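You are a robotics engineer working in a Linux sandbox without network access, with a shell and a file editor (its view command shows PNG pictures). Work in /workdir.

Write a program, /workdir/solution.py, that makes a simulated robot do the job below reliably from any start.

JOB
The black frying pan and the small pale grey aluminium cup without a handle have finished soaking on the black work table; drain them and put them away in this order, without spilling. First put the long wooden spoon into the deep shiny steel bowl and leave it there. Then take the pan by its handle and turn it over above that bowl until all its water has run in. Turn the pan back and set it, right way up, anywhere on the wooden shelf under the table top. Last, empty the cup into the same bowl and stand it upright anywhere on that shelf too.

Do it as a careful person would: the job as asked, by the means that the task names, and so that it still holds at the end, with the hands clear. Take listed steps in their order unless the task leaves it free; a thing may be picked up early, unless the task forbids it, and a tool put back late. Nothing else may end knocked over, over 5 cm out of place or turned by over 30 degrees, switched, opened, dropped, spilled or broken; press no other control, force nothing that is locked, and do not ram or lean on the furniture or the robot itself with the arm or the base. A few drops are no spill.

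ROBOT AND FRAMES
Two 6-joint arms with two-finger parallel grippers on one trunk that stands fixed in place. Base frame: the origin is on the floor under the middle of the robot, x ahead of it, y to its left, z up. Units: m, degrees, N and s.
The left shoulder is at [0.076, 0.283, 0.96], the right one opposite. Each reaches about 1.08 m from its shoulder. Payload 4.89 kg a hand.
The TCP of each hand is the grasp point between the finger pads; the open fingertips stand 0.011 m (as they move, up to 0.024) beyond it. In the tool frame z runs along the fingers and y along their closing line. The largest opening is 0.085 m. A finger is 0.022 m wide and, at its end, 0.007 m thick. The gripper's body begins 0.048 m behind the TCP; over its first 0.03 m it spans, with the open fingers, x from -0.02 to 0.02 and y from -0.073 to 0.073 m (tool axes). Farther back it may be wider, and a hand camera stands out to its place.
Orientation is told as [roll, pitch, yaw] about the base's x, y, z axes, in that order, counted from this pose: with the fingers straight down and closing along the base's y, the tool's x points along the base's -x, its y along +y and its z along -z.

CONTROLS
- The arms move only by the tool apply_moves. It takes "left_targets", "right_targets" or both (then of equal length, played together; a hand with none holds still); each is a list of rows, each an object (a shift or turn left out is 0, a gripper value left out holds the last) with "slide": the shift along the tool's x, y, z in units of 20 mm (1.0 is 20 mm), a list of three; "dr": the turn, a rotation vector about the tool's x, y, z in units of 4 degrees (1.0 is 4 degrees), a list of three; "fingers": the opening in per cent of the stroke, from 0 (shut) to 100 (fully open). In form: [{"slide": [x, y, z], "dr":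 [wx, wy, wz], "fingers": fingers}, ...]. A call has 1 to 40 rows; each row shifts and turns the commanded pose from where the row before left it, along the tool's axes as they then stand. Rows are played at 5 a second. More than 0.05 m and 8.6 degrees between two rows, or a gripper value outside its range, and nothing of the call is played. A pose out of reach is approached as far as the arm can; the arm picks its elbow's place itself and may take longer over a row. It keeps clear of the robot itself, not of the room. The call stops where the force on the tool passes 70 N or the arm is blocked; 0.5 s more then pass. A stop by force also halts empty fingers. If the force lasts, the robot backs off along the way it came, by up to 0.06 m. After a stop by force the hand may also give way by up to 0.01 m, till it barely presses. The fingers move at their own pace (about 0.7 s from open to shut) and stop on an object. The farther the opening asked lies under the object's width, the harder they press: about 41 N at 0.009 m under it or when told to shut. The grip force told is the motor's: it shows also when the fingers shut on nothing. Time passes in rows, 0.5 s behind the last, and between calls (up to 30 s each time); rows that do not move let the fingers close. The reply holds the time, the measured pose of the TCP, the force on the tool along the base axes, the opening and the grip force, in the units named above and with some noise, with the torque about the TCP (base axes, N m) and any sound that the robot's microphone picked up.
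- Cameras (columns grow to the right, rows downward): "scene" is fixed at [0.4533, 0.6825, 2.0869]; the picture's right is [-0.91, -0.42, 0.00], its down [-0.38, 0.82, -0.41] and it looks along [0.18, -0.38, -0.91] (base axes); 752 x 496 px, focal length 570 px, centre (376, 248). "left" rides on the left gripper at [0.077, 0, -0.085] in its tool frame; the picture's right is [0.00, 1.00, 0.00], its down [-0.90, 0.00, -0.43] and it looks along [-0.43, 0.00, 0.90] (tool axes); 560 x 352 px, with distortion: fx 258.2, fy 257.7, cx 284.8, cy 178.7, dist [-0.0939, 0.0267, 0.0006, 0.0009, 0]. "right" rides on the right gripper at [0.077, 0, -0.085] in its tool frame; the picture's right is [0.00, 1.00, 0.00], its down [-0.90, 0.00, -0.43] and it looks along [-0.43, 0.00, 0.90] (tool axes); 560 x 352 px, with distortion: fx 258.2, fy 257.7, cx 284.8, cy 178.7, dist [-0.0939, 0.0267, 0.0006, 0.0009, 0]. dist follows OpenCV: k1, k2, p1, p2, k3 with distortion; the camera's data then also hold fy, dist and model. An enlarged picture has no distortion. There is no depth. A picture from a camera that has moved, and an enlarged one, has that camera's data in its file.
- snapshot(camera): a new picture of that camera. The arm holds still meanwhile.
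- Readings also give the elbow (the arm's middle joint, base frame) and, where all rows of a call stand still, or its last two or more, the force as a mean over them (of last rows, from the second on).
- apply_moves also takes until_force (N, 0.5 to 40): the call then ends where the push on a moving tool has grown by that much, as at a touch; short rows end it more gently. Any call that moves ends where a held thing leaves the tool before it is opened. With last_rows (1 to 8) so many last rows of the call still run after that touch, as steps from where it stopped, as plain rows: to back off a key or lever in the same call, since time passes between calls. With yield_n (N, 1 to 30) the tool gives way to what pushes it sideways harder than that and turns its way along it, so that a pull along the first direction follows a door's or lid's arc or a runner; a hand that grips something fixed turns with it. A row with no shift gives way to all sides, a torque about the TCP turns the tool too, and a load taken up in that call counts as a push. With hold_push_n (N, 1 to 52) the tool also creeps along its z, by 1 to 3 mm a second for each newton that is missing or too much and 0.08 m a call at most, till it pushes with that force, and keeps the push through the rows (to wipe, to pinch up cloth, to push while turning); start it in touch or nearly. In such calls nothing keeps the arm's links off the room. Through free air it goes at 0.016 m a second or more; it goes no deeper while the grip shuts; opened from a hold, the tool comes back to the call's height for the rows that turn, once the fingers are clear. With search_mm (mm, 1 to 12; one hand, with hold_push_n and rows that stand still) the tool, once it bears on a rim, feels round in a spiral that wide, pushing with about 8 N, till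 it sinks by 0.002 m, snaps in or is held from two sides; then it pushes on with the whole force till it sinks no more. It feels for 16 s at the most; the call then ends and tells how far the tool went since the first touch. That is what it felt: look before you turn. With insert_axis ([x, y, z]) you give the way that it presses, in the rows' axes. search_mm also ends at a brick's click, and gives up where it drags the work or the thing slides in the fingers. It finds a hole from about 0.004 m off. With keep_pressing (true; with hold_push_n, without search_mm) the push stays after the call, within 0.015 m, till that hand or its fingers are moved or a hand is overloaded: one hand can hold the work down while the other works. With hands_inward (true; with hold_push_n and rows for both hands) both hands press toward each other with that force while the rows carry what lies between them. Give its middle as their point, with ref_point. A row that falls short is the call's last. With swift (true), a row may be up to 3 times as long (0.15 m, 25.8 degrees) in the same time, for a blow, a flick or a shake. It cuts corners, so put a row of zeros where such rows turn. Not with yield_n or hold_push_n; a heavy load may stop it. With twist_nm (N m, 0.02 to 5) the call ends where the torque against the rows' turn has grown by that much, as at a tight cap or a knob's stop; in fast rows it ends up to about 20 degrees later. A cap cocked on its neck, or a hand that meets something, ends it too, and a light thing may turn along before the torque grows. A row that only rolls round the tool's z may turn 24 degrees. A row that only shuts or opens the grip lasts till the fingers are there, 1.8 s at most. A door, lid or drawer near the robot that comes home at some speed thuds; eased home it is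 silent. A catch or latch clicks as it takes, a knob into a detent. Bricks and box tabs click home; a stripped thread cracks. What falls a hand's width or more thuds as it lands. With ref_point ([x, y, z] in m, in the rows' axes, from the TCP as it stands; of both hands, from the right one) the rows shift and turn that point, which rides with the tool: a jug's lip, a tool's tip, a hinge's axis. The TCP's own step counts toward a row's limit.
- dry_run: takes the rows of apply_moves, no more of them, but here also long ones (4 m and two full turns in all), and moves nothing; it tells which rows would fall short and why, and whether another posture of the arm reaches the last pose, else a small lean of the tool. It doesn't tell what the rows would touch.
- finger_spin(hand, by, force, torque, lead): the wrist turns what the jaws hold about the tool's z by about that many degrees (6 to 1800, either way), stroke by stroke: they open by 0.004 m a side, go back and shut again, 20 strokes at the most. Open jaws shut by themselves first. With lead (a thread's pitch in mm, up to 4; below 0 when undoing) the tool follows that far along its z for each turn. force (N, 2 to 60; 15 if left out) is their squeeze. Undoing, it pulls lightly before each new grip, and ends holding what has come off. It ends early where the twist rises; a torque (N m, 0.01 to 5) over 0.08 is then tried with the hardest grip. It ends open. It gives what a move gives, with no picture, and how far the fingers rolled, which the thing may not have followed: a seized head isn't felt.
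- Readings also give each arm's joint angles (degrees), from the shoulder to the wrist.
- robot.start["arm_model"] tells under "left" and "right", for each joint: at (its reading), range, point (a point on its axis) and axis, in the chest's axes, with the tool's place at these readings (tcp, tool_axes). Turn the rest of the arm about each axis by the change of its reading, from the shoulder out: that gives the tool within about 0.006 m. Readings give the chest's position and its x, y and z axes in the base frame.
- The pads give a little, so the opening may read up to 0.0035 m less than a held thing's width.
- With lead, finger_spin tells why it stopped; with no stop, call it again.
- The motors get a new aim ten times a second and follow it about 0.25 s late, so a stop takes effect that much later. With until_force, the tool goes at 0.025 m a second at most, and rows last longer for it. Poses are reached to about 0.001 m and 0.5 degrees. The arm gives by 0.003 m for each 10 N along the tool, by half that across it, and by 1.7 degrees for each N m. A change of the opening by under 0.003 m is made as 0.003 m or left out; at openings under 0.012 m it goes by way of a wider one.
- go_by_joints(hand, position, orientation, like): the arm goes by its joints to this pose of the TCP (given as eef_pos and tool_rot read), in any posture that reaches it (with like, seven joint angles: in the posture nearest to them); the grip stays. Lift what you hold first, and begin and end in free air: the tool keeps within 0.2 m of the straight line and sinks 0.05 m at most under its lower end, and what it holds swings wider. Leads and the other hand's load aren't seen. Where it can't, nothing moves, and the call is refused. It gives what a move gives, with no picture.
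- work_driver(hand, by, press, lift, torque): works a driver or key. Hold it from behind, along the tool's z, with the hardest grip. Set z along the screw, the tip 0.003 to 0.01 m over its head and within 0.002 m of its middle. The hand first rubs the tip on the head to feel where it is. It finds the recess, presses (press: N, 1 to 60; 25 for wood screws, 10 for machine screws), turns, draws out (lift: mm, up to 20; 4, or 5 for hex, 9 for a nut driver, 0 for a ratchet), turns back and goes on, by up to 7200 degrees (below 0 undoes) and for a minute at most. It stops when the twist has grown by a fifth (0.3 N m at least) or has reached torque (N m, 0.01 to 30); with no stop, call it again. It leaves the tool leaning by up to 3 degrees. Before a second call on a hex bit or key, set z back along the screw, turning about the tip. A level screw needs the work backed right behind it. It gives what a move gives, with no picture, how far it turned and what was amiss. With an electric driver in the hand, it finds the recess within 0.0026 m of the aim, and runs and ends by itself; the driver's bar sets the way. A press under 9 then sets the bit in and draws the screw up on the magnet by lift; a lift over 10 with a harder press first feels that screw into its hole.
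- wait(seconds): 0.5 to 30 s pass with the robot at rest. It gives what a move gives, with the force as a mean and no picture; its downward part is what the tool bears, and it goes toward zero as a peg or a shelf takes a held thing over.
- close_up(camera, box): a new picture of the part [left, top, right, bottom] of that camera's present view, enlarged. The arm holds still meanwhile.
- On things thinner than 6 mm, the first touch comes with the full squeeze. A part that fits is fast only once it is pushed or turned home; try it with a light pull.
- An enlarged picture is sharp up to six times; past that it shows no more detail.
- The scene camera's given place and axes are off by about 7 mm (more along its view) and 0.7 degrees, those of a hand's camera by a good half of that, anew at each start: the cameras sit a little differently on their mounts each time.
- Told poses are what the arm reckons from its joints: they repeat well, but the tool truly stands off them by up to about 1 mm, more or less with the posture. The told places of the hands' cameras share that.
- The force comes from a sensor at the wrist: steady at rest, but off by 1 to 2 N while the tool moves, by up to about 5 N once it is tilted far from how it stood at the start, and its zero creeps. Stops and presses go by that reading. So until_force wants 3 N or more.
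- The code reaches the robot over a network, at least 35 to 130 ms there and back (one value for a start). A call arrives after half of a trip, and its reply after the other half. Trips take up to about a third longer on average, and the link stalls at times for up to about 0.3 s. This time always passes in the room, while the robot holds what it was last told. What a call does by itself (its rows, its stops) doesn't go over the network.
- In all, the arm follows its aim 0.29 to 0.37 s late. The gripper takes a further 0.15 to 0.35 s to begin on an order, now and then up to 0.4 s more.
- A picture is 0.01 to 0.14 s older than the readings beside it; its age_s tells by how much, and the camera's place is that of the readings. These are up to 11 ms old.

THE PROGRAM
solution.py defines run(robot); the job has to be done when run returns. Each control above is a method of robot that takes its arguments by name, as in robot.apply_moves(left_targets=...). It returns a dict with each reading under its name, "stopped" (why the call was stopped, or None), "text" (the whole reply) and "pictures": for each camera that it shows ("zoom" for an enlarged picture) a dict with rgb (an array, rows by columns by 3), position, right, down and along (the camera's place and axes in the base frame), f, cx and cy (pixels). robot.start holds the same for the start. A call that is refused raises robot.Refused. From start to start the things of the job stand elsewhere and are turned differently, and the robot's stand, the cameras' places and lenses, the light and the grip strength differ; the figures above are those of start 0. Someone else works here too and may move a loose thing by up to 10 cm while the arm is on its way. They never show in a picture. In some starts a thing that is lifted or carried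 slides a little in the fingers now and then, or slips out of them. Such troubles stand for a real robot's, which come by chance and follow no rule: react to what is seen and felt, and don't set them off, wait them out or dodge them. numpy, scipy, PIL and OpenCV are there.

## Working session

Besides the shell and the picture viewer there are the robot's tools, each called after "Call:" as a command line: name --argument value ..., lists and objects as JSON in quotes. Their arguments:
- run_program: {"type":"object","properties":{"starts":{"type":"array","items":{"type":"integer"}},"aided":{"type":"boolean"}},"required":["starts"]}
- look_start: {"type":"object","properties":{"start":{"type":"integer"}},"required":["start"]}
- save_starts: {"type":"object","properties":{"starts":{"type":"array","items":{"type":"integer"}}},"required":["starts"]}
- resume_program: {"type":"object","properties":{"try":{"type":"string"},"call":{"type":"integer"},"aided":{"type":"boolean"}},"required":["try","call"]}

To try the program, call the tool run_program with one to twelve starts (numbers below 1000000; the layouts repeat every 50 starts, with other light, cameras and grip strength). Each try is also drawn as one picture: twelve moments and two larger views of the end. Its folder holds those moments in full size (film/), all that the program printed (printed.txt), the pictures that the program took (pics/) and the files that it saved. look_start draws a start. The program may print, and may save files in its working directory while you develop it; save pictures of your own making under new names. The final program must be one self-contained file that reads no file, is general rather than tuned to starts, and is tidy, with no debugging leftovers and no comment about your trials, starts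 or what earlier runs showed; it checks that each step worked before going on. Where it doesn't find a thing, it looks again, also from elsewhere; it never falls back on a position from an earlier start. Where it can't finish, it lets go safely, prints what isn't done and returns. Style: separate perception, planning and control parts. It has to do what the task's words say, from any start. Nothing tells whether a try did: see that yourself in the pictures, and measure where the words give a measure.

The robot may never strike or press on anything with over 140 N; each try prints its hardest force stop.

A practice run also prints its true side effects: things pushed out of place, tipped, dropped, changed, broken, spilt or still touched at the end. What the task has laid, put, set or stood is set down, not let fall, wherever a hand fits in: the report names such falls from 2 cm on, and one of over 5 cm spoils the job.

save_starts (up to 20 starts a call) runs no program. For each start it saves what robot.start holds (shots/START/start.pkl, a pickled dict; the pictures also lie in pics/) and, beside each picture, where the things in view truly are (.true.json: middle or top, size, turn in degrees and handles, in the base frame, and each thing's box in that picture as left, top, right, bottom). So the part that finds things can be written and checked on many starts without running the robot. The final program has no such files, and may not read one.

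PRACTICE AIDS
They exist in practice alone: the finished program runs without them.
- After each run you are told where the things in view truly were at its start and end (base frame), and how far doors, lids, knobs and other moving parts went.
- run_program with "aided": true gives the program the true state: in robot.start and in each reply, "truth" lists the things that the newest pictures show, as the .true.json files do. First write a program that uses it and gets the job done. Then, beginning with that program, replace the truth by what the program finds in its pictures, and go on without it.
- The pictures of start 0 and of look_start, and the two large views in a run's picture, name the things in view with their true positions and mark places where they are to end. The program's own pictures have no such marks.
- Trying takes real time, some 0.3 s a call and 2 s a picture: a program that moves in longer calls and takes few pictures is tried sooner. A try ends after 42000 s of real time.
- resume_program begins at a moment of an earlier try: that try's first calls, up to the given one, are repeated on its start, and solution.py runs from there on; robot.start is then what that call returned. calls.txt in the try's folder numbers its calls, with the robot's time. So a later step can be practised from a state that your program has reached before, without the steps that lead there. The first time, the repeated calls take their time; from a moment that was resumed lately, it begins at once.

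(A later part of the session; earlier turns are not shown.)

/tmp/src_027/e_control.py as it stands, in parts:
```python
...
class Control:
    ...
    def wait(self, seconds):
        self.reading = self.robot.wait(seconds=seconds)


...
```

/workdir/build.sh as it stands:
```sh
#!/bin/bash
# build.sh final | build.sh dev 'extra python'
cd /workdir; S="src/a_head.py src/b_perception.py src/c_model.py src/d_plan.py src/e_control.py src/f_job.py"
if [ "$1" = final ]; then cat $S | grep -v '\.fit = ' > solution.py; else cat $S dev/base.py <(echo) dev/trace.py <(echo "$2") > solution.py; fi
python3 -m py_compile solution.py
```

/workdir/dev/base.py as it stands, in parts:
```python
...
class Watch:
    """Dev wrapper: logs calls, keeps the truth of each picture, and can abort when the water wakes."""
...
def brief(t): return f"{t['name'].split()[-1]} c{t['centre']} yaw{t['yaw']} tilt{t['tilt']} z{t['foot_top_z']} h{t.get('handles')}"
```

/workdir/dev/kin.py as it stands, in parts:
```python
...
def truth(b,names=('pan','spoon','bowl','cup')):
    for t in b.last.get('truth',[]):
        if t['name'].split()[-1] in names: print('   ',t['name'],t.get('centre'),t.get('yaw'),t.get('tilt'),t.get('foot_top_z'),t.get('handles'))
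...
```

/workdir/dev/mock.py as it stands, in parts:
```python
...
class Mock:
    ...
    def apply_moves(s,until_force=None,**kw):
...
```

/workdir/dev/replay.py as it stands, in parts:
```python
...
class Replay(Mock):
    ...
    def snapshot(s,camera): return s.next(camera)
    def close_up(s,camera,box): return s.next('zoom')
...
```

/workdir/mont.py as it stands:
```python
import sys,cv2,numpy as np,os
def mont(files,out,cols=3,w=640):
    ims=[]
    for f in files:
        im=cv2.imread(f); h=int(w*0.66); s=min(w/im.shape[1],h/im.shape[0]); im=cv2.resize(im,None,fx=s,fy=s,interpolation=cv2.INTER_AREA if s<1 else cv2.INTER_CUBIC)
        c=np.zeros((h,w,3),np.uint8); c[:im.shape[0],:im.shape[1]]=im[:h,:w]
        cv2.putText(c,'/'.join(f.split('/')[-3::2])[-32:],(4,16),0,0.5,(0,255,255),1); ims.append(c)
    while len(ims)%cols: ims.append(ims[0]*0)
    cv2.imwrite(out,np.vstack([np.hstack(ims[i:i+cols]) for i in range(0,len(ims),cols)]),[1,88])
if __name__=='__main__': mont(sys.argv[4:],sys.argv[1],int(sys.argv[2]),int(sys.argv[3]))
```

```bash
cd /workdir && cat dev/mock.py dev/base.py dev/trace.py dev/resume.py dev/ed.py dev/load.py
```

```text
"""Kinematic stand-in for the robot: tests planning and recovery logic offline. usage: mock.py mode k..."""
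import pickle,time,json,glob,sys,io,contextlib,traceback
for f in ('a_head','b_perception','c_model','d_plan','e_control','f_job'): exec(compile(open(f'/workdir/src/{f}.py').read(),f,'exec'))
np.set_printoptions(suppress=True,precision=3,linewidth=220)
def layout(k):
    T={}
    for f in glob.glob(f'/workdir/shots/{k}/pics/*.true.json'):
        for t in json.load(open(f))['things']: T[t['name'].split()[-1]]=t
    return T
class Refused(Exception): pass
class Mock:
    Refused=Refused
    def __init__(s,seed,mode):
        s.rng=rng=np.random.default_rng(seed); k=seed%40; s.mode=mode
        s.start=pickle.load(open(f'/workdir/shots/{k}/start.pkl','rb')); T=layout(k)
        s.off=off=round((T.get('pan') or T['spoon'])['centre'][1]-0.5,1)
        b,c=np.array(T['bowl']['centre'][:2]),np.array(T['cup']['centre'][:2])
        if 'o' in mode: s.off=off=rng.choice([-0.2,-0.1,0.1,0.2,0.3])
        if 'r' in mode:
            while 1:
                b=np.array([rng.uniform(0.64,0.82),off+rng.uniform(0.11,0.25)]); c=np.array([rng.uniform(0.61,0.81),off+rng.uniform(-0.19,0.24)])
                if np.linalg.norm(b-c)>0.145 and np.linalg.norm(b-(0.73,0.5+off))>0.25: break
        s.P={PAN:shift(0.73,0.5+off,0.976),BOWL:shift(*b,1.029),CUP:shift(*c,1.008),SPOON:shift(0.731,0.35+off,0.985)@turn(Z,90)}
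        s.desc=f'off{off} b{b-(0,off)} c{c-(0,off)}'
        s.reading=s.start; s.H={d:Control.pose(s,d) for d in BOTH}; s.arms={d:ArmModel(s.start,d) for d in BOTH}
        s.o={d:STROKE for d in BOTH}; s.grip={}; s.t=0; s.n=0; s.log=[]; s.worst={}; s.poured=[]; s.inbowl=False; s.cpu=time.process_time()
        s.move=s.slip=None
        if 'm' in mode: s.move=[[BOWL,BOWL,CUP,PAN,SPOON][rng.integers(5)],rng.uniform(0.15,0.35),rng.integers(3),False]
        if 's' in mode: s.slip=([SPOON,CUP,PAN][rng.integers(3)],rng.uniform(0.01,0.05))
        if s.slip and s.slip[0] is SPOON: s.slip=(SPOON,rng.uniform(0.01,0.25))
    def read(s,d,name): return np.array(s.reading[f'{d}_{name}'])
    def say(s,*a): s.log.append(f'#{s.n} '+' '.join(map(str,a)))
    def reply(s,stopped=None):
        s.n+=1; r={'stopped':stopped,'t':s.t}; th=s.thing()
        for d in BOTH:
            up=th is PAN and place(s.P[PAN])[2]>0.98
            r.update({f'{d}_eef_pos':place(s.H[d]).copy(),f'{d}_tool_rot':Rotation.from_matrix((s.H[d]@FINGERS_DOWN)[:3,:3]).as_euler('xyz',degrees=True),
              f'{d}_opening':s.o[d],f'{d}_grasp_force':40 if d in s.grip or s.o[d]==0 else 0,f'{d}_wrist_force':[0,0,-5*up],f'{d}_joint angles':np.insert(s.arms[d].joints(s.H[d][None])[0],2,0)})
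        return r
    def thing(s): return next((g[0] for g in s.grip.values()),None)
    def room(s):
        R=Room(s.arms,s.H); R.obstacles['table']=box([0.57,-2,0.888],[2,2,0.928]); R.add_shelf(s.shelf())
        R.obstacles['glass']=drum(np.array([0.88,0.06+s.off,1.01]),0.03)
        for v in (PAN,BOWL,CUP): R.add_vessel(v,s.P[v])
        R.add_spoon(s.P[SPOON]); return R
    def shelf(s): return Shelf(0.72,0.11+s.off,1.08+s.off,[((0.84,0.65+s.off),(2,1.06+s.off))])
    def centre(s,th): return place(s.P[th]@shift(0.15 if th is SPOON else 0))
    def disturb(s):
        if not s.move: return
        th,dist,count,near=s.move
        pts=[place(h) for h in s.H.values()]+([s.centre(s.thing())] if s.thing() not in(None,th) else [])
        now=min(np.linalg.norm(p-s.centre(th)) for p in pts)<dist+(0.1 if th is PAN else 0)
        s.move[3]=now
        if not now or near or s.thing() is th or s.centre(th)[2]<0.9 or (th is SPOON and s.inbowl): return
        s.move[2]-=1
        if count>(2 if th is BOWL else 1 if th is PAN else 0)*0 and th in(BOWL,PAN): return
        for _ in range(200):
            a=s.rng.uniform(0,6.28); d=s.rng.uniform(0.04,0.1)*np.array([np.cos(a),np.sin(a),0]); c=s.centre(th)+d
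            if th is SPOON:
                if np.linalg.norm(d)>0.06: continue
            elif not(0.57+th.foot_radius+0.01<c[0]<0.89-th.radius*0.8) or any(np.linalg.norm((c-s.centre(v))[:2])<v.radius+th.radius+0.01 for v in(PAN,BOWL,CUP) if v is not th and s.centre(v)[2]>0.9): continue
            s.P[th]=moved(s.P[th],d)
            if (th is BOWL and s.inbowl) or (th is PAN and not s.inbowl and s.thing() is None): s.P[SPOON]=moved(s.P[SPOON],d)
            s.say('MOVED',getattr(th,'name','spoon'),d,'dist',round(dist,2)); break
        s.move=None
    def drop(s,th):
        p=s.P[th]
        if th is SPOON:
            tip=place(p)-place(s.P[BOWL]); s.inbowl=np.hypot(*tip[:2])<0.06 and tip[2]<-0.05
            if s.inbowl: s.P[th]=spoon_in_bowl(s.P[BOWL],heading(p),41.5)
            else:
                c=s.centre(th); s.P[th]=shift(*c[:2],0.985 if np.linalg.norm((c-s.centre(PAN))[:2])<0.1 else 0.936)@turn(Z,heading(p))@shift(-0.15)
        else:
            q=standing(th,p); s.P[th]=q
            if abs(place(p)[2]-place(q)[2])>0.01: s.say('fell',th.name,round(place(p)[2]-place(q)[2],3))
    def fingers(s,d,o):
        if o>0:
            th=s.grip.pop(d,(None,))[0]; s.o[d]=o
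            if th is not None and not s.grip: s.drop(th)
            return
        s.o[d]=0.0
        for th in (SPOON,PAN,CUP):
            q=inverse(s.P[th])@s.H[d]; x,y,z=place(q); w=None
            if th is SPOON and 0.09<x<0.29 and np.hypot(y,z)<0.024: w=0.011
            if th is PAN and 0.16<x<0.32 and np.linalg.norm(place(q)-handle_point(x))<0.016: w=0.03 if x>0.25 else 0.024 if q[2,2]<-0.7 else 0.0195
            if th is CUP and -0.06<z<0: w=0.076 if np.hypot(x,y)<0.015 else 0.002 if abs(np.hypot(x,y)-0.04)<0.012 else None
            if w: s.o[d]=w; s.grip[d]=(th,q)
    def apply_moves(s,until_force=None,**kw):
        rows={k.split('_')[0]:v for k,v in kw.items()}; n=len(next(iter(rows.values()))); assert 0<n<=40 and all(len(r)==n for r in rows.values())
        s.t+=0.5
        for r in sum(rows.values(),[]):
            if np.linalg.norm(r.get('slide',0))*0.02>0.05 or np.linalg.norm(r.get('dr',0))*4>8.6: s.say('REFUSED'); raise Refused('row too long')
        for i in range(n):
            s.t+=0.2
            for d in rows:
                r=rows[d][i]
                if 'fingers' in r: s.fingers(d,r['fingers']/100*STROKE)
                new=s.H[d]@shift(*np.array(r.get('slide',[0,0,0]))*0.02)@spin(np.radians(np.array(r.get('dr',[0,0,0]))*4))
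                J=s.arms[d].joints(np.array([s.H[d],new])); L=s.arms[d].limits
                if difference(s.arms[d].tool_poses(J)[1],new)[0]>0.003 or np.any(J[1]<L[:,0]) or np.any(J[1]>L[:,1]) or np.abs(J[1]-J[0]).max()>35:
                    s.say('UNREACHABLE',d,place(new),J.round(0).tolist()); return s.reply()
                s.H[d]=new
            th=s.thing(); load=None; name=getattr(th,'name','spoon')
            if th is not None:
                d=next(iter(s.grip)); s.P[th]=s.H[d]@inverse(s.grip[d][1]); p=s.P[th]
                load=carry_points(p[None],np.outer(np.linspace(0,0.3,8),X) if th is SPOON else outline(th))
                if th is not SPOON and p[2,2]<np.cos(np.radians(25)) and th not in s.poured:
                    rim=carry_points(p,ring(th.radius,0,180)); miss=np.linalg.norm((rim[rim[:,2].argmin()]-place(s.P[BOWL]))[:2]); s.poured.append(th)
                    if miss>0.035: s.say('SPILT',name,round(miss,3))
                if s.slip and th is s.slip[0] and s.centre(th)[2]-(0.985 if th is SPOON else 0.928+th.height)>s.slip[1]:
                    s.say('SLIP',name); s.slip=None
                    for d in s.grip: s.o[d]=0.0
                    s.grip={}; s.drop(th); return s.reply('the held thing left the tool')
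                floor=0.936 if th is SPOON else 0.928 if place(p)[2]>0.9 else 0.425
                if th is SPOON and not np.linalg.norm((place(p)-place(s.P[BOWL]))[:2])<0.07 and abs(p[2,0])<0.2: floor=0.985
                if until_force and load[0,:,2].min()<floor+0.001: return s.reply('force')
            if 'slide' in next(iter(rows.values()))[i]:
                M=s.room().margins({d:s.H[d][None] for d in rows},load,(name,) if th else (),('table','shelf')+(('bowl',) if th is not PAN or s.P[PAN][2,2]<0.99 else ())+(('pan',) if th is SPOON else ()))
                for key,v in M.items():
                    if key[1] in('joints',): continue
                    near={'pan':PAN,'cup':CUP,'spoon':SPOON}.get(key[1])
                    if key[0]!='load' and near and abs(s.o[key[0]])>0.02 and min(np.linalg.norm(place(s.H[key[0]])-q) for q in carry_points(s.P[near],np.array([[0.18,0,0],[0.3,0,0.03]] if near is PAN else [[0.135,0,0]] if near is SPOON else [[0,0,-0.02]])))<(0.085 if near is CUP else 0.05): continue
                    if key==(LEFT,'pan') and (th is SPOON or not s.inbowl) or key==(LEFT,'bowl') and (th is SPOON or s.inbowl and np.linalg.norm(place(s.H[LEFT])-s.centre(SPOON))<0.08): continue
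                    if v[0]<s.worst.get(key,(0.004,))[0]: s.worst[key]=(round(float(v[0]),3),s.n)
            s.disturb()
        return s.reply()
    def go_by_joints(s,hand,position,orientation,like):
        p=shift(*position); p[:3,:3]=Rotation.from_euler('xyz',orientation,degrees=True).as_matrix(); s.H[hand]=p@FINGERS_DOWN; s.arms[hand].flipped=like[5]<0; s.t+=12; return s.reply()
    def wait(s,seconds): s.t+=seconds; return s.reply()
    def snapshot(s,camera):
        c=s.H[camera]@CAMERA; s.n+=1; return {'pictures':{camera:{**s.start['pictures'][camera],'position':place(c),'right':c[:3,0],'down':c[:3,1],'along':c[:3,2]}}}
    def close_up(s,camera,box): s.n+=1; return {'pictures':{'zoom':s.start['pictures'][SCENE]}}
def visible(views,pts,need=0.25): return max(look_up(v.free,v.pixels(pts[None])).mean() for v in views)>need
def noise(k): return shift(*M.rng.normal(0,k,2),0)
def find_vessel(views,v,guess,reach=0.13):
    p=M.P[v]
    if np.all(np.abs(place(p)-place(guess))<np.r_[np.ones(2)*reach+0.01,0.012]) and visible(views,carry_points(p,ring(v.radius))): return noise(0.001)@(p if v is PAN else shift(*place(p)))
def spoon_seen(views): return visible(views,carry_points(M.P[SPOON],np.outer(np.linspace(0,0.3,20),X)))
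def find_lying_spoon(views,middle,reach): return M.P[SPOON] if not M.inbowl and spoon_seen(views) and np.all(np.abs(M.centre(SPOON)[:2]-middle[:2])<reach) else None
def fit_spoon(views,g): return M.P[SPOON] if spoon_seen(views) and difference(g[0],M.P[SPOON])[0]<0.025 else None
def find_spoon_in_bowl(views,bowl): return M.P[SPOON] if M.inbowl and spoon_seen(views) and difference(bowl,M.P[BOWL])[0]<0.02 else None
def cup_grip_now(view,tool,grip): return grip
mount_error=lambda v:np.eye(4); aim_error=lambda v,p:np.eye(4); find_table_edge=lambda v:0.57+M.rng.uniform(-0.002,0.008); find_shelf=lambda v:M.shelf()
_best=best
def best(what,options,margin,*a,**k):
    options=list(options)
    try: return _best(what,options,margin,*a,**k)
    except Trouble:
        o=max(options,key=margin); seen=[]; orig=Room.margins
        def m(s,*a,**k): r=orig(s,*a,**k); seen.append(r); return r
        Room.margins=m; v=margin(o); Room.margins=orig
        w=min(seen,key=least); key=min(w,key=lambda q:w[q].min()); M.say(f'noroom {what} {v:.3f}','/'.join(key),f'{w[key].min():.3f}@{w[key].argmin()}/{len(w[key])}'); raise
def go(arg):
    global M
    M=Mock(*arg); out=io.StringIO(); t=time.process_time()
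    class O:
        def write(s,x):
            if x.strip() and not x.startswith('Done'): M.say(x.strip()[:70])
    try:
        with contextlib.redirect_stdout(O()): run(M)
    except Exception: M.say(traceback.format_exc()[-900:])
    ok=M.inbowl and M.poured==[PAN,CUP] and all(place(M.P[v])[2]<0.6 for v in(PAN,CUP)) and not any('SPILT' in l or 'Not done' in l for l in M.log)
    log=[l for i,l in enumerate(M.log) if l.split(' ',1)[1] not in [x.split(' ',1)[1] for x in M.log[:i]]]
    return ok,bool(log or M.worst),f"{arg[0]} {'ok' if ok else 'FAIL'} {M.desc} t{M.t:.0f} cpu{time.process_time()-t:.0f} {' '.join('/'.join(k)+str(v) for k,v in M.worst.items())} "+' | '.join(log[:9])
if __name__=='__main__':
    from multiprocessing import Pool
    mode=sys.argv[1]; ks=sum([list(range(*map(int,a.split('-')))) if '-' in a else [int(a)] for a in sys.argv[2:]],[]); good=0
    with Pool(2) as p:
        for ok,note,text in p.imap(go,[(k,mode) for k in ks]):
            good+=ok
            if not ok or 'v' in mode or (note and 'q' not in mode): print(text,flush=True)
    print(good,'of',len(ks))

import os, time, pickle, sys, json
from types import SimpleNamespace as NS
np.set_printoptions(suppress=True, precision=3, linewidth=200)
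class Woke(BaseException): pass
def r1(v): return np.round(v,1).tolist()
class Watch:
    """Dev wrapper: logs calls, keeps the truth of each picture, and can abort when the water wakes."""
    def __init__(s, robot, guard=True):
        s.r=robot; s.start=dict(robot.start); s.Refused=robot.Refused; s.t=robot.start['t']; s.guard=guard; s.n=0; s.truth={}; s.verbose=False; s.awake=False; s.note(robot.start); s.t0=time.time()
        if 'arm_model' not in s.start: s.start['arm_model']=pickle.load(open('/workdir/shots/0/start.pkl','rb'))['arm_model']
    def note(s,rep):
        for t in rep.get('truth',[]): s.truth[t['name'].split()[-1]]=t
    def __getattr__(s,name):
        def call(**kw):
            t0=time.time(); rep=getattr(s.r,name)(**kw); real=time.time()-t0; s.n+=1; s.note(rep)
            if 'pictures' in rep and rep['pictures'] and 'truth' in rep:
                open('truth.jsonl','a').write(json.dumps({'n':s.n,'cam':list(rep['pictures']),'truth':rep['truth']})+'\n')
            if 't' in rep and name not in('snapshot','close_up'):
                sim=rep['t']-s.t; s.t=rep['t']; s.last=rep
                slow=real>25+9*sim
                if s.verbose or rep.get('stopped') or (slow and not s.awake):
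                    print(f'  #{s.n} {name[:5]} t={s.t:.1f} real={real:.0f}/{sim:.1f}',*[f"| {d[0]} F{r1(rep[d+'_wrist_force'])} T{np.round(rep[d+'_wrist_torque'],2).tolist()} o{rep[d+'_opening']*1000:.1f}" for d in (s.verbose or ('left',))],rep.get('stopped') or '',flush=True)
                s.awake=slow
                if slow and s.guard: raise Woke()
            return rep
        return call
def start_number(): return int(os.getcwd().split('start')[-1].split('_')[0])
def true_pose(t):
    n=t['name'].split()[-1]; c=np.array(t['centre'])
    if n=='pan':
        h=np.array(t['handles'][0]); a=np.degrees(np.arctan2(h[1]-c[1],h[0]-c[0])); return shift(c[0],c[1],t['foot_top_z'][0]+0.048)@turn(Z,a)@shift(-0.088)
    if n=='spoon':
        h=np.array(t['handles'][0]); a=np.degrees(np.arctan2(h[1]-c[1],h[0]-c[0])); d=h-c
        return shift(*c)@turn(Z,a)@turn(Y,-np.degrees(np.arctan2(d[2]+0.001,np.hypot(*d[:2]))))@shift(-0.1495,0,0.001)
    return shift(c[0],c[1],t['foot_top_z'][1])
def brief(t): return f"{t['name'].split()[-1]} c{t['centre']} yaw{t['yaw']} tilt{t['tilt']} z{t['foot_top_z']} h{t.get('handles')}"

# ---- dev: trace of the job against the truth (appended only in development builds)
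STOP_AT=None; GUARD=False
_run=run; W=None
def dcorner(p,true):
    c=corner(p,heading(true))-corner(true,heading(true)); return f'{(c[:3]*1000).round(0).astype(int).tolist()} h{c[3]:.1f} p{c[4]:.1f} r{c[5]:.1f}'
def _wrap(name,show):
    f=globals()[name]
    def g(*a,**k):
        t=time.process_time(); r=f(*a,**k); print(f'   t={W.t:.0f} #{W.n}',name,show(r,*a),f'cpu{time.process_time()-t:.1f}',flush=True); return r
    globals()[name]=g
def _cam(v): return 'scene' if not isinstance(v,HandView) else 'hand'
def _tv(r,views,V,guess,*a):
    t=W.truth.get(V.name); e=''
    if r is not None and t: e=dcorner(r,true_pose(t))
    return f"{V.name} {[_cam(v) for v in views]} d{np.linalg.norm(views[0].eye-place(guess)):.2f} fit{find_vessel.fit:.2f} {'NONE' if r is None else place(r)} {e}"
_wrap('find_vessel',_tv)
_wrap('fit_spoon',lambda r,*a:f"fit{getattr(fit_spoon,'fit',0):.2f} "+('NONE' if r is None else dcorner(r,true_pose(W.truth['spoon'])) if 'spoon' in W.truth else str(corner(r))))
_wrap('cup_grip_now',lambda r,*a:f'{cup_grip_now.fit[0]:.2f} {(cup_grip_now.fit[1]*[1000,1000,1]).round(0)}')
_wrap('aim_error',lambda r,*a:f'{aim_error.fit[0]:.2f} {aim_error.fit[1]}')
_wrap('find_shelf',lambda r,*a:r and f'{r.front:.3f} {r.right:.3f} {r.left:.3f} {np.round(r.taken,2).tolist()}')
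def _method(cls,name,show=None):
    f=getattr(cls,name)
    def g(s,*a,**k):
        if name==STOP_AT: print('STOP at',name,W.n,'real',round(time.time()-W.t0)); raise Woke()
        t=time.process_time(); r=f(s,*a,**k)
        if show: print(f'   t={W.t:.0f} #{W.n}',name,show(s,r,*a),flush=True)
        elif time.process_time()-t>2: print('   cpu',name,round(time.process_time()-t,1))
        return r
    setattr(cls,name,g)
def _state(s,r,*a):
    C=s.control; out=[f"{d[0]} F{r1(C.read(d,'wrist_force'))} o{C.read(d,'opening')*1000:.1f} g{C.read(d,'grasp_force'):.0f}" for d in C.loaded]
    n=getattr(s.load,'name','spoon')
    if 'truth' in W.start and C.loaded and LOOK:
        W.truth.pop(n,None); W.snapshot(camera=C.loaded[0]); t=W.truth.get(n)
        if t and n!='spoon':
            ref=np.array([[0.088,0,-0.005],[0.247,0,0.016]]) if n=='pan' else np.array([[0,0,-0.04]])
            out.append(f"in hand {((carry_points(inverse(s.held()),np.array([t['centre'],*t.get('handles',[])]))-ref)*1000).round(0).astype(int).tolist()} tilt{t['tilt']} foot{t['foot_top_z'][0]}")
    return ' | '.join(out)
LOOK=True
JOB=None
_init=Job.__init__
def _ji(s,robot):
    global JOB; _init(s,robot); JOB=s
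Job.__init__=_ji
_play=Control.play
def _pl(s,moves,*a,**k):
    r=_play(s,moves,*a,**k)
    for d in moves:
        e=difference(s.aims[d],s.pose(d))
        if e[0]>0.015 or e[1]>5:
            print('SHORT',d,np.round(e,3),[l for l in s.reading['text'].split('\n') if not l.startswith(('left_','right_','chest','t:'))]); P=JOB.planner
            i=np.argmin(np.abs(moves[d]-s.pose(d)).sum((1,2))); M=P.room.margins({d:moves[d]})
            print('  row',i,len(moves[d]),[s.read(x,'joint angles').tolist() for x in BOTH],P.arms[d].joints(moves[d])[i:i+3].round(0).tolist(),{k[1]:v[i:i+3].round(3).tolist() for k,v in M.items() if v[i:i+3].min()<0.1},flush=True)
    return r
Control.play=_pl
def run(robot):
    global W
    W=Watch(robot,GUARD)
    for n in ('take','carry','pour'): _method(Job,n,_state)
    for n in ('survey_shelf','put_spoon_into_bowl','turn_pan','lift_pan','drain_pan','drain_and_shelve_pan','fetch_cup','lift_cup','drain_cup','set_down'): _method(Job,n,lambda s,r,*a:'done')
    for n in ('pan_pour','cup_pour'): _method(Planner,n,lambda s,r,*a:f'{r.lip} {r.first} {r.last} {r.tilt}')
    for n in ('transit','route','spoon_place','pan_slide','shelf_spot'): _method(Planner,n)
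    try: _run(W)
    except Woke: print('ENDED')
    print('real',round(time.time()-W.t0),'sim',round(W.t))
def txt(r): return [l for l in r['text'].split('\n') if l.strip() and not l.startswith(('left_','right_','chest','t:','left joints allow','right joints allow'))]
def rows_of(start,poses): return [{'slide':(a/0.02).tolist(),'dr':(b/4).tolist()} for a,b in zip(*steps(np.concatenate([[start],poses])))]
def resumed(robot):
    global W
    W=Watch(robot,False); S=pickle.load(open(f'/workdir/dev/state_{start_number()}.pkl','rb')); N={'pan':PAN,'bowl':BOWL,'cup':CUP,'spoon':SPOON}
    W.start['pictures']={'scene':S['scene']}; J=Job(W); P=J.planner; C=J.control
    J.cameras.errors=S['errors']; J.spoon_heading=S['spoon_heading']; P.edge=S['edge']; P.shelf=Shelf(**S['shelf']); J.room.add_table(P.edge); J.room.add_shelf(P.shelf)
    for k,v in S['places'].items(): J.note(N[k],v)
    J.scene_places={N[k]:v for k,v in S['scene_places'].items()}
    P.arms[LEFT].flipped=True; C.loaded=BOTH; J.load=PAN; J.hold=PAN_HOLD; J.engaged={d:HANDLE_OPENING for d in BOTH}
    pan=C.aims[LEFT]@inverse(PAN_GRIPS[LEFT]); J.grips={d:inverse(pan)@C.aims[d] for d in BOTH}
    return J,P,C
def state(J,look=True):
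    C=J.control
    for d in BOTH: print('  ',d,'F',r1(C.read(d,'wrist_force')),'T',C.read(d,'wrist_torque').round(2).tolist(),f"o{C.read(d,'opening')*1000:.1f} g{C.read(d,'grasp_force'):.0f}",C.read(d,'joint angles').round().astype(int).tolist(),'off aim',np.round(difference(C.aims[d],C.pose(d)),4))
    if look:
        for d in BOTH: W.snapshot(camera=d)
        t=W.truth.get('pan')
        if t:
            print('  ',brief(t)); pts=np.array([t['centre'],*t['handles']])
            for d in BOTH: print('   in',d,((carry_points(PAN_GRIPS[d]@inverse(C.pose(d)),pts)-[[0.088,0,-0.005],[0.247,0,0.016]])*1000).round().astype(int).tolist())
def edit(p,*pairs):
    s=open(p).read()
    for a,b in pairs:
        if isinstance(a,tuple):
            i=s.index(a[0]); j=s.index(a[1],i) if a[1] else len(s); s=s[:i]+b+s[j:]
        else:
            assert s.count(a)==1,(p,a,s.count(a)); s=s.replace(a,b)
    open(p,'w').write(s)
import json,glob,pickle,sys,os,time
for f in ('a_head','b_perception','c_model','d_plan'): exec(open(f'/workdir/src/{f}.py').read())
from PIL import Image
np.set_printoptions(suppress=True,precision=3,linewidth=220)
def pic(path):
    j=json.load(open(path[:-4]+'.json')); j={k:(np.array(v) if isinstance(v,list) else v) for k,v in j.items()}
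    j['rgb']=np.array(Image.open(path).convert('RGB')); return j
```

```bash
cd /workdir && ls runs | tail -30 && ls runs/027_start60 runs/027_start60/film runs/027_start60/pics && sed -n 25,45p runs/027_start60/calls.txt | cut -c1-260 && cat runs/027_start60/printed.txt
```

```text
026_start32
026_start36
026_start39
027_start53
027_start60
027_start63
027_start71
027_start76
027_start79
027_start82
027_start83
027_start85
027_start87
028_start103
028_start121
028_start60
028_start79
029_start53
030_start71
031_start71
032_start0
033_start0
034_start0
035_start0
035_start21
036_start21
036_start3
037_start21
037_start71
038_start21
runs/027_start60:
calls.txt
film
film.png
pics
printed.txt
solution.py

runs/027_start60/film:
00_0s.png
01_24s.png
02_36s.png
03_56s.png
04_79s.png
05_100s.png
06_118s.png
07_148s.png
08_177s.png
09_214s.png
10_243s.png
11_286s.png

runs/027_start60/pics:
000_left.json
000_left.png
000_right.json
000_right.png
000_scene.json
000_scene.png
002_left.json
002_left.png
003_right.json
003_right.png
006_right.json
006_right.png
008_left.json
008_left.png
009_right.json
009_right.png
012_left.json
012_left.png
014_left.json
014_left.png
017_left.json
017_left.png
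024_right.json
024_right.png
028_right.json
028_right.png
031_left.json
031_left.png
032_right.json
032_right.png
035_left.json
035_left.png
036_right.json
036_right.png
037_right.json
037_right.png
042_left.json
042_left.png
055_left.json
055_left.png
056_right.json
056_right.png
057_right.json
057_right.png
064_zoom.json
064_zoom.png
073_zoom.json
073_zoom.png
077_zoom.json
077_zoom.png
080_zoom.json
080_zoom.png
100_right.json
100_right.png
103_right.json
103_right.png
104_zoom.json
104_zoom.png
106_left.json
106_left.png
109_left.json
109_left.png
113_left.json
113_left.png
116_left.json
116_left.png
117_right.json
117_right.png
118_zoom.json
118_zoom.png
128_left.json
128_left.png
133_left.json
133_left.png
25 46.7 s snapshot
26 47.0 s snapshot
27 49.9 s apply_moves
28 50.1 s snapshot
29 50.4 s snapshot
30 50.6 s snapshot
31 56.3 s apply_moves
32 61.6 s apply_moves
33 61.7 s snapshot
34 64.8 s apply_moves
35 68.1 s apply_moves
36 70.2 s apply_moves
37 78.9 s apply_moves
38 88.5 s apply_moves
39 90.6 s apply_moves
40 93.5 s apply_moves
41 95.8 s apply_moves
42 96.0 s snapshot
43 96.2 s snapshot
44 96.4 s snapshot
45 99.8 s apply_moves
Done: the spoon is in the bowl, and the pan and the cup stand drained on the shelf.
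```

```bash
cd /workdir && cat > dev/x16.py <<'EOF'
def run(robot):
    global W
    W=Watch(robot,False); W.verbose=('left',)
    s=robot.start; print({k:s[k] for k in s if k.startswith('left_') or k=='t'})
    def look():
        W.snapshot(camera='left'); print(brief(W.truth['pan']), {k:v for k,v in W.truth['pan'].items() if k not in('centre','handles','yaw','tilt','foot_top_z','box')})
    look()
    W.apply_moves(left_targets=[{'fingers':0}])
    look()
    W.wait(seconds=2)
    look()
EOF
./build.sh dev "$(cat dev/resume.py dev/x16.py)"
```

```text
(no output)
```

Call:
resume_program --try "027_start60" --call 35 --aided true

```text
start 60: the program ran to its end; ended at 73 s after 5 calls; force stops 0; side effects: frying pan is still touched; picture: runs/039_start60/film.png
truly, at the start (base frame, m): wooden spoon middle [0.731, 0.5, 0.984], turned -90.0 degrees; deep steel bowl middle [0.723, 0.116, 0.978], turned -163.0 degrees; frying pan middle [0.818, 0.5, 0.971], turned 0.0 degrees; aluminium cup middle [0.685, -0.183, 0.968], turned 173.0 degrees
truly, at the end (base frame, m): wooden spoon middle [0.767, 0.179, 1.033], turned -126.0 degrees; deep steel bowl middle [0.725, 0.119, 0.978], turned -163.0 degrees; frying pan middle [0.818, 0.499, 0.971], turned 0.0 degrees; aluminium cup middle [0.685, -0.183, 0.968], turned 173.0 degrees; sour cherry middle [0.916, 0.578, 0.942], turned -90.0 degrees; sour cherry middle [0.893, 0.578, 0.942], turned -90.0 degrees; saucer middle [0.905, 0.59, 0.937], turned -90.0 degrees; sour cherry middle [0.916, 0.601, 0.942], turned -90.0 degrees; sour cherry middle [0.893, 0.601, 0.942], turned -90.0 degrees; cherry stoner middle [1.05, 0.58, 0.991], turned -90.0 degrees; cherry stoner plunger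 middle [1.03, 0.58, 1.071], slid to -0.0 (shut 0.0, open 0.022); nutcracker middle [1.115, 0.41, 0.96], turned -90.0 degrees; brass mortar middle [0.94, 0.74, 0.964], turned -90.0 degrees; pinch of saffron middle [1.075, 0.718, 0.937], turned -90.0 degrees; saucer middle [1.075, 0.73, 0.937], turned -90.0 degrees; walnut middle [1.221, 0.553, 0.947], turned 0.0 degrees
truly, parts that move: cherry stoner plunger slides from 0 (shut) to 22 (open) mm: -0 at the start, -0 to -0 on the way, -0 at the end; nutcracker lever turns from 0 (shut) to 80 (open) degrees: 0 at the start, 0 to 0 on the way, 0 at the end
{'t': 68.1, 'left_eef_pos': [0.9067, 0.4992, 0.9789], 'left_tool_rot': [0.0, 10.8, -179.4], 'left_wrist_force': [-0.1, 0.4, 0.6], 'left_wrist_torque': [-0.07, 0.01, 0.01], 'left_opening': 0.0552, 'left_grasp_force': 0.1, 'left_joint angles': [-15.2, 46.4, 0.0, 51.7, 108.5, 87.3, 165.7], 'left_elbow': [0.3589, 0.494, 1.2531]}
pan c[0.818, 0.5, 0.971] yaw0.0 tilt0 z[0.928, 1.014] h[[0.977, 0.5, 0.992]] {'name': 'frying pan', 'size': [0.456, 0.28, 0.086]}
  #2 apply t=69.8 real=3/1.7 | l F[-0.1, 0.6, 0.9] T[0.13, 0.0, 0.11] o24.5 
pan c[0.818, 0.499, 0.971] yaw0.0 tilt0 z[0.928, 1.014] h[[0.977, 0.499, 0.992]] {'name': 'frying pan', 'size': [0.456, 0.28, 0.086]}
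  #4 wait t=72.6 real=6/2.8 | l F[0.2, -0.1, 0.6] T[0.21, -0.02, 0.0] o24.5 
pan c[0.818, 0.499, 0.971] yaw0.0 tilt0 z[0.928, 1.014] h[[0.977, 0.499, 0.992]] {'name': 'frying pan', 'size': [0.456, 0.28, 0.086]}
```

```bash
cd /workdir && cat > dev/x17.py <<'EOF'
def run(robot):
    global W
    W=Watch(robot,False); W.verbose=('left',)
    s=robot.start; print({k:s[k] for k in s if k.startswith('left_') or k=='t'})
    def look():
        W.snapshot(camera='left'); print(brief(W.truth['pan']))
    look()
    W.wait(seconds=1)
    W.close_up(camera='scene',box=[150,100,450,300])
EOF
./build.sh dev "$(cat dev/resume.py dev/x17.py)"; python3 mont.py v/a.jpg 2 700 runs/039_start60/pics/*left.png runs/027_start60/film/04_79s.png runs/027_start60/film/05_100s.png; ls runs/039_start60/pics
```

```text
047_left.json
047_left.png
049_left.json
049_left.png
051_left.json
051_left.png
```

Call:
resume_program --try "027_start60" --call 37 --aided true

```text
start 60: the program ran to its end; ended at 81 s after 3 calls; force stops 0; side effects: frying pan is still touched; picture: runs/040_start60/film.png
truly, at the start (base frame, m): wooden spoon middle [0.731, 0.5, 0.984], turned -90.0 degrees; deep steel bowl middle [0.723, 0.116, 0.978], turned -163.0 degrees; frying pan middle [0.818, 0.5, 0.971], turned 0.0 degrees; aluminium cup middle [0.685, -0.183, 0.968], turned 173.0 degrees
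truly, at the end (base frame, m): wooden spoon middle [0.767, 0.179, 1.033], turned -126.0 degrees; deep steel bowl middle [0.725, 0.119, 0.978], turned -163.0 degrees; frying pan middle [0.709, 0.477, 0.971], turned -55.0 degrees; aluminium cup middle [0.685, -0.183, 0.968], turned 173.0 degrees; sour cherry middle [0.893, 0.578, 0.942], turned -90.0 degrees; sour cherry middle [0.916, 0.578, 0.942], turned -90.0 degrees; saucer middle [0.905, 0.59, 0.937], turned -90.0 degrees; sour cherry middle [0.893, 0.601, 0.942], turned -90.0 degrees; sour cherry middle [0.916, 0.601, 0.942], turned -90.0 degrees; cherry stoner plunger middle [1.03, 0.58, 1.071], slid to -0.0 (shut 0.0, open 0.022); cherry stoner middle [1.05, 0.58, 0.991], turned -90.0 degrees; nutcracker middle [1.115, 0.41, 0.96], turned -90.0 degrees; tea glass middle [0.88, 0.06, 0.969], turned -90.0 degrees; brass mortar middle [0.94, 0.74, 0.964], turned -90.0 degrees; pomegranate press middle [1.108, 0.19, 1.031], turned -90.0 degrees; brass pestle middle [0.875, 0.835, 0.998], turned -90.0 degrees
truly, parts that move: cherry stoner plunger slides from 0 (shut) to 22 (open) mm: -0 at the start, -0 to -0 on the way, -0 at the end
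{'t': 78.9, 'left_eef_pos': [0.7592, 0.4052, 0.9779], 'left_tool_rot': [0.1, 11.0, 122.9], 'left_wrist_force': [-2.0, -0.5, -0.6], 'left_wrist_torque': [-0.08, -0.15, 0.39], 'left_opening': 0.0245, 'left_grasp_force': 43.0, 'left_joint angles': [-13.5, 26.8, 0.0, 82.5, 113.0, 79.6, 109.7], 'left_elbow': [0.2479, 0.458, 1.3391]}
pan c[0.709, 0.477, 0.971] yaw-55.0 tilt0 z[0.928, 1.015] h[[0.8, 0.347, 0.993]]
  #2 wait t=80.9 real=322/2.0 | l F[0.2, -0.6, -0.4] T[-0.3, -0.02, 0.15] o24.5
```

View /workdir/v/a.jpg

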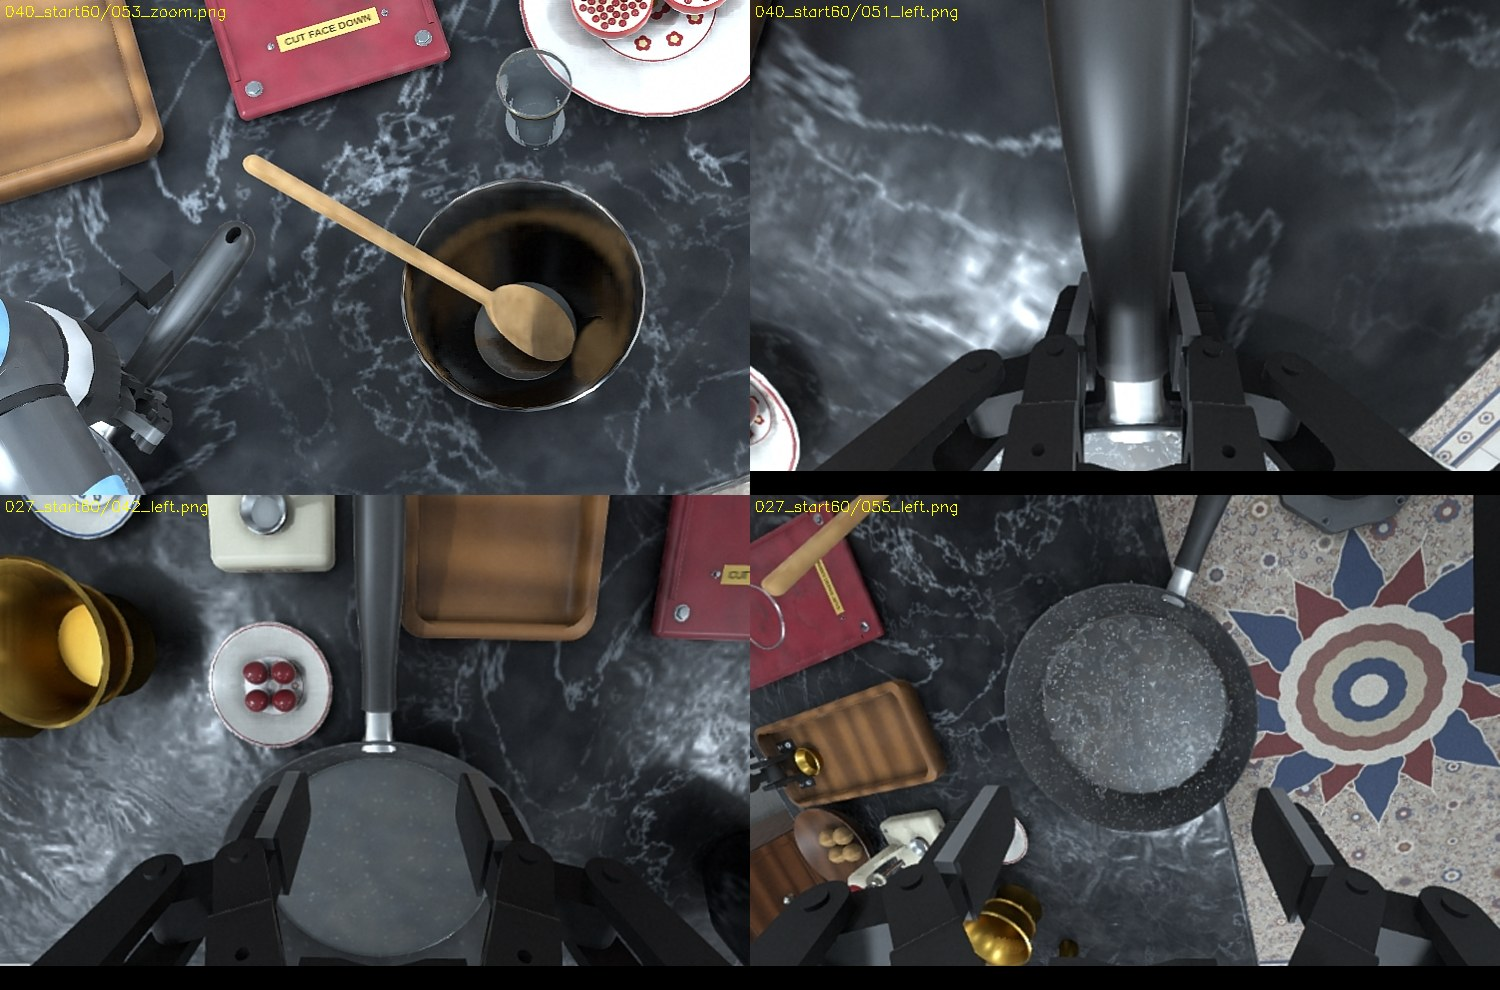

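```bash
cd /workdir && ls runs/040_start60/pics runs/040_start60/film && python3 mont.py v/a.jpg 2 750 runs/040_start60/pics/*zoom.png runs/040_start60/pics/*left.png runs/027_start60/pics/042_left.png runs/027_start60/pics/055_left.png
```

```text
runs/040_start60/film:
00_65s.png
01_65s.png
02_70s.png
03_70s.png
04_70s.png
05_70s.png
06_79s.png
07_79s.png
08_79s.png
09_79s.png
10_81s.png
11_81s.png

runs/040_start60/pics:
051_left.json
051_left.png
053_zoom.json
053_zoom.png
```

View /workdir/v/a.jpg

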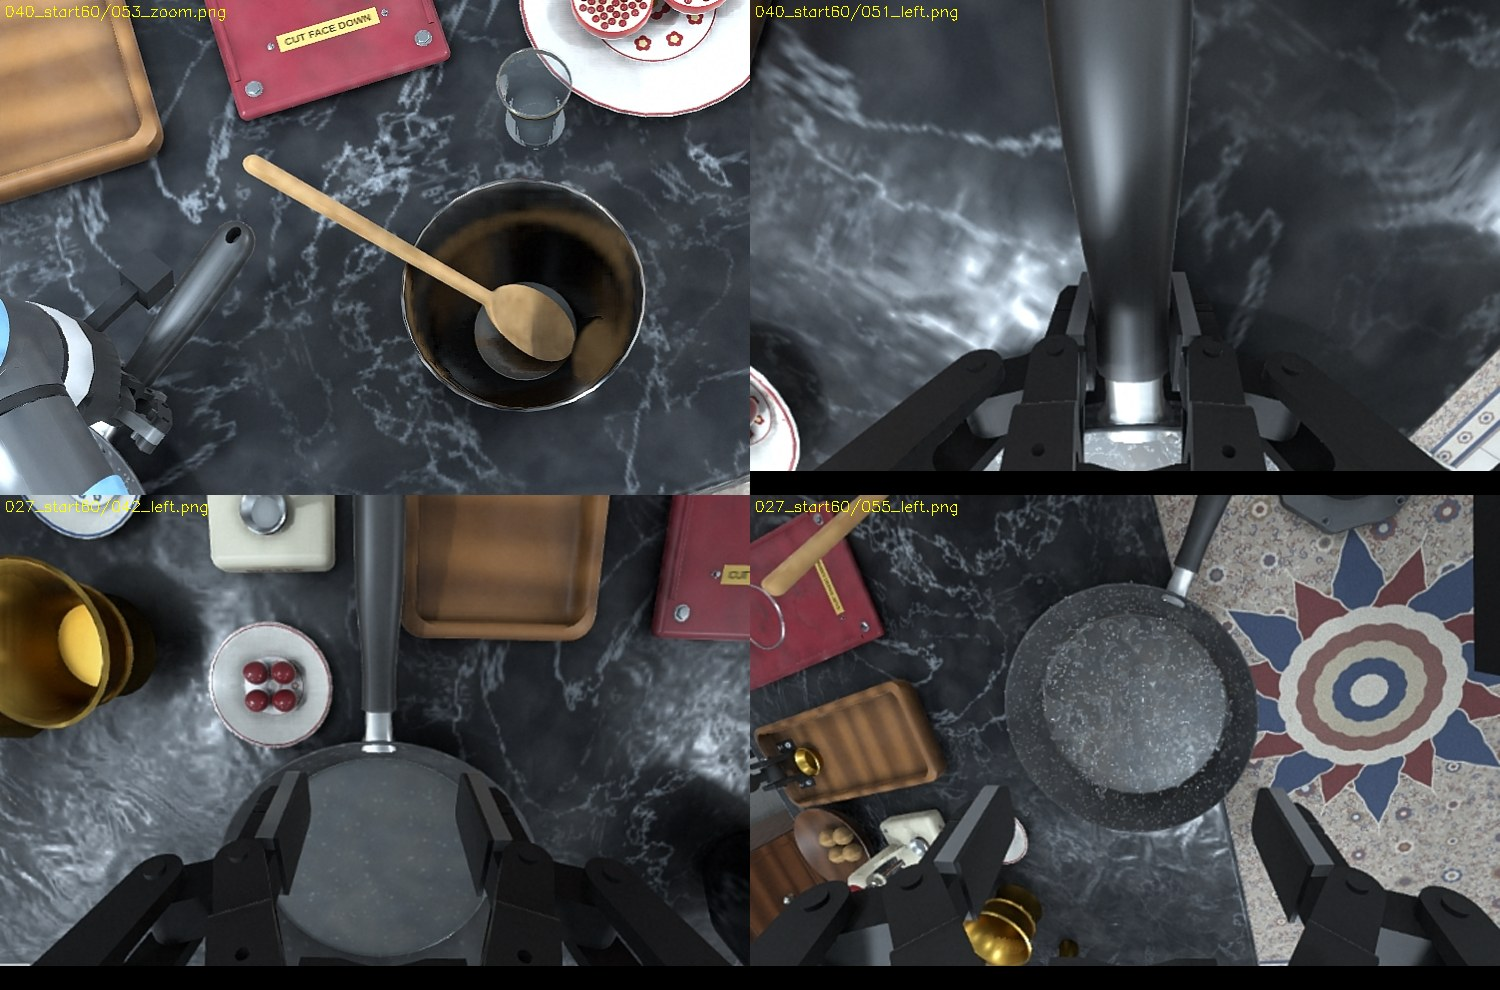

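```bash
cd /workdir && python3 - <<'EOF'
from PIL import Image
import glob
R='runs/027_start60/pics/'
a=Image.open(R+'055_left.png').crop((160,20,420,280)).resize((780,780),Image.LANCZOS); a.save('/tmp/a1.png')
for n in ('064','104','118'): print(Image.open(R+n+'_zoom.png').size)
EOF
python3 mont.py v/a.jpg 2 780 /tmp/a1.png runs/027_start60/pics/064_zoom.png runs/027_start60/pics/104_zoom.png runs/027_start60/pics/118_zoom.png; sed -n 45,75p runs/027_start60/calls.txt | tr '\n' ';'
```

```text
(752, 496)
(752, 496)
(752, 496)
45 99.8 s apply_moves;46 103.2 s go_by_joints;47 108.4 s apply_moves;48 113.1 s apply_moves;49 113.2 s close_up;50 117.7 s apply_moves;51 119.0 s apply_moves;52 120.5 s apply_moves;53 122.0 s apply_moves;54 126.1 s apply_moves;55 129.1 s apply_moves;56 129.3 s close_up;57 136.4 s apply_moves;58 143.3 s apply_moves;59 143.5 s close_up;60 148.2 s apply_moves;61 148.3 s close_up;62 157.1 s apply_moves;63 165.9 s apply_moves;64 168.8 s apply_moves;65 170.9 s wait;66 177.4 s apply_moves;67 179.3 s apply_moves;68 187.8 s apply_moves;69 193.1 s apply_moves;70 194.9 s apply_moves;71 196.8 s apply_moves;72 197.9 s apply_moves;73 200.5 s apply_moves;74 203.0 s apply_moves;75 207.1 s apply_moves;
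```

View /workdir/v/a.jpg

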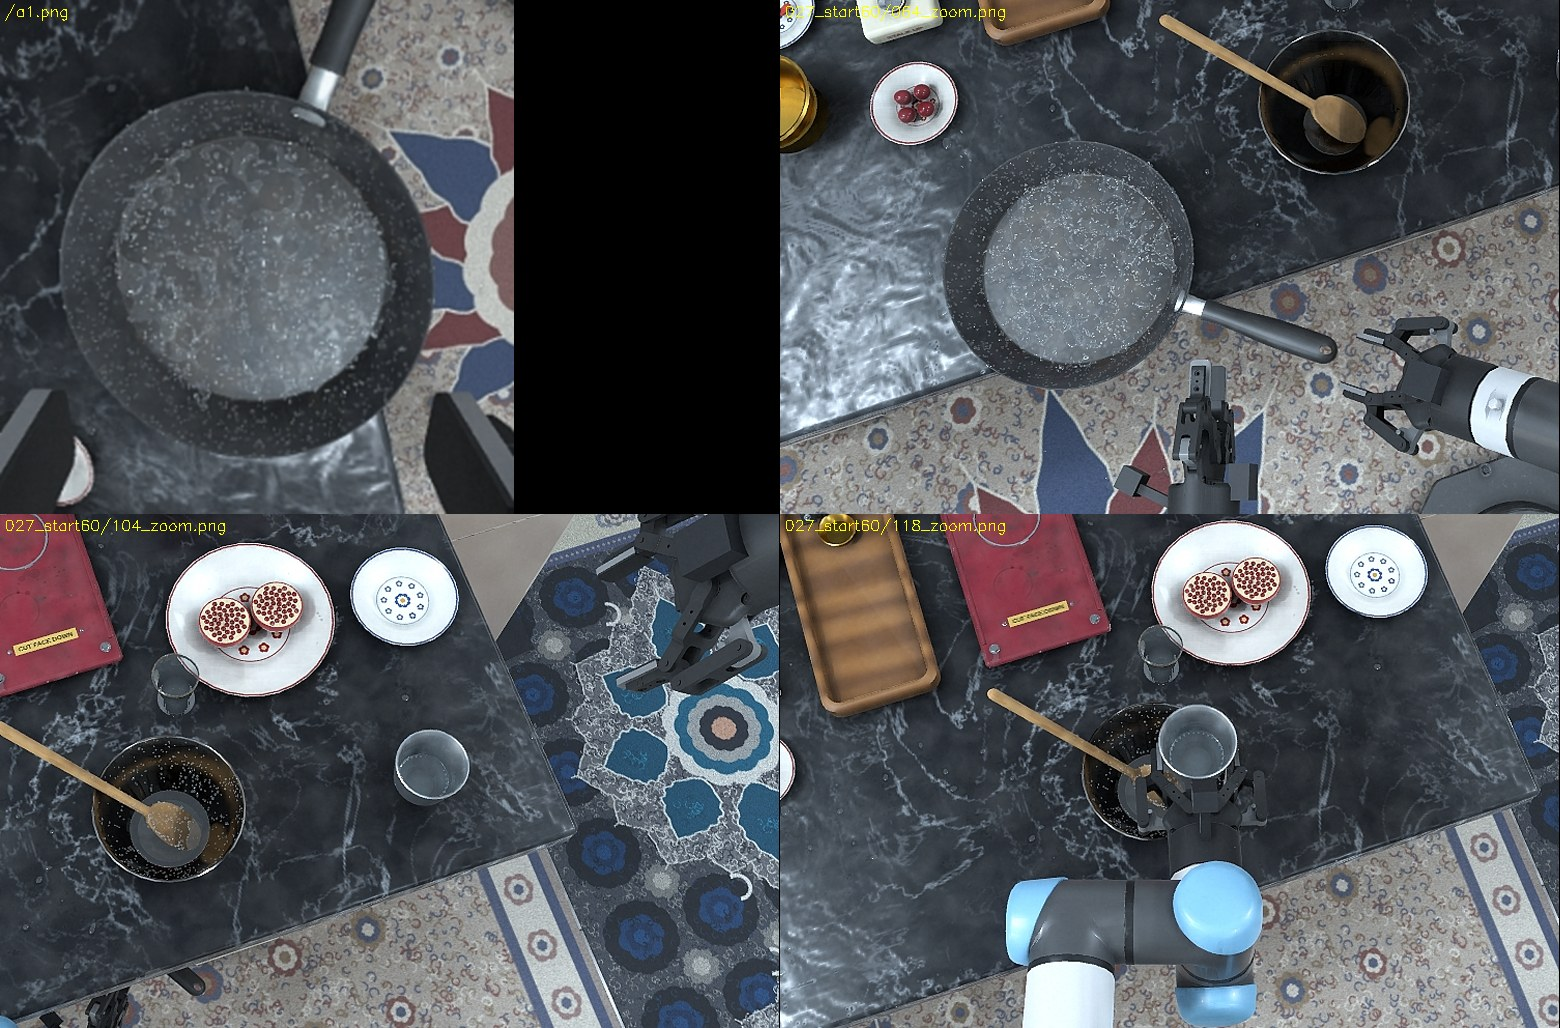

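```bash
cd /workdir && for s in 63 76 82 83 85 87 53; do echo $s $(ls runs/027_start$s/pics/*zoom.png | xargs -n1 basename | tr '\n' ' '); done; python3 mont.py v/a.jpg 2 752 $(for s in 63 76 82 83 85 87; do ls runs/027_start$s/pics/*zoom.png | tail -2 | head -1; done)
```

```text
63 072_zoom.png 081_zoom.png 085_zoom.png 087_zoom.png 109_zoom.png 123_zoom.png
76 063_zoom.png 072_zoom.png 076_zoom.png 079_zoom.png 101_zoom.png
82 064_zoom.png 073_zoom.png 077_zoom.png 080_zoom.png 102_zoom.png
83 064_zoom.png 073_zoom.png 078_zoom.png 080_zoom.png 102_zoom.png
85 066_zoom.png 075_zoom.png 079_zoom.png 082_zoom.png 104_zoom.png 118_zoom.png
87 080_zoom.png 089_zoom.png 093_zoom.png 095_zoom.png 118_zoom.png 132_zoom.png
53 064_zoom.png 073_zoom.png 077_zoom.png 080_zoom.png 122_zoom.png 130_zoom.png 134_zoom.png 136_zoom.png 171_zoom.png 195_zoom.png 203_zoom.png 206_zoom.png 208_zoom.png 228_zoom.png 241_zoom.png
```

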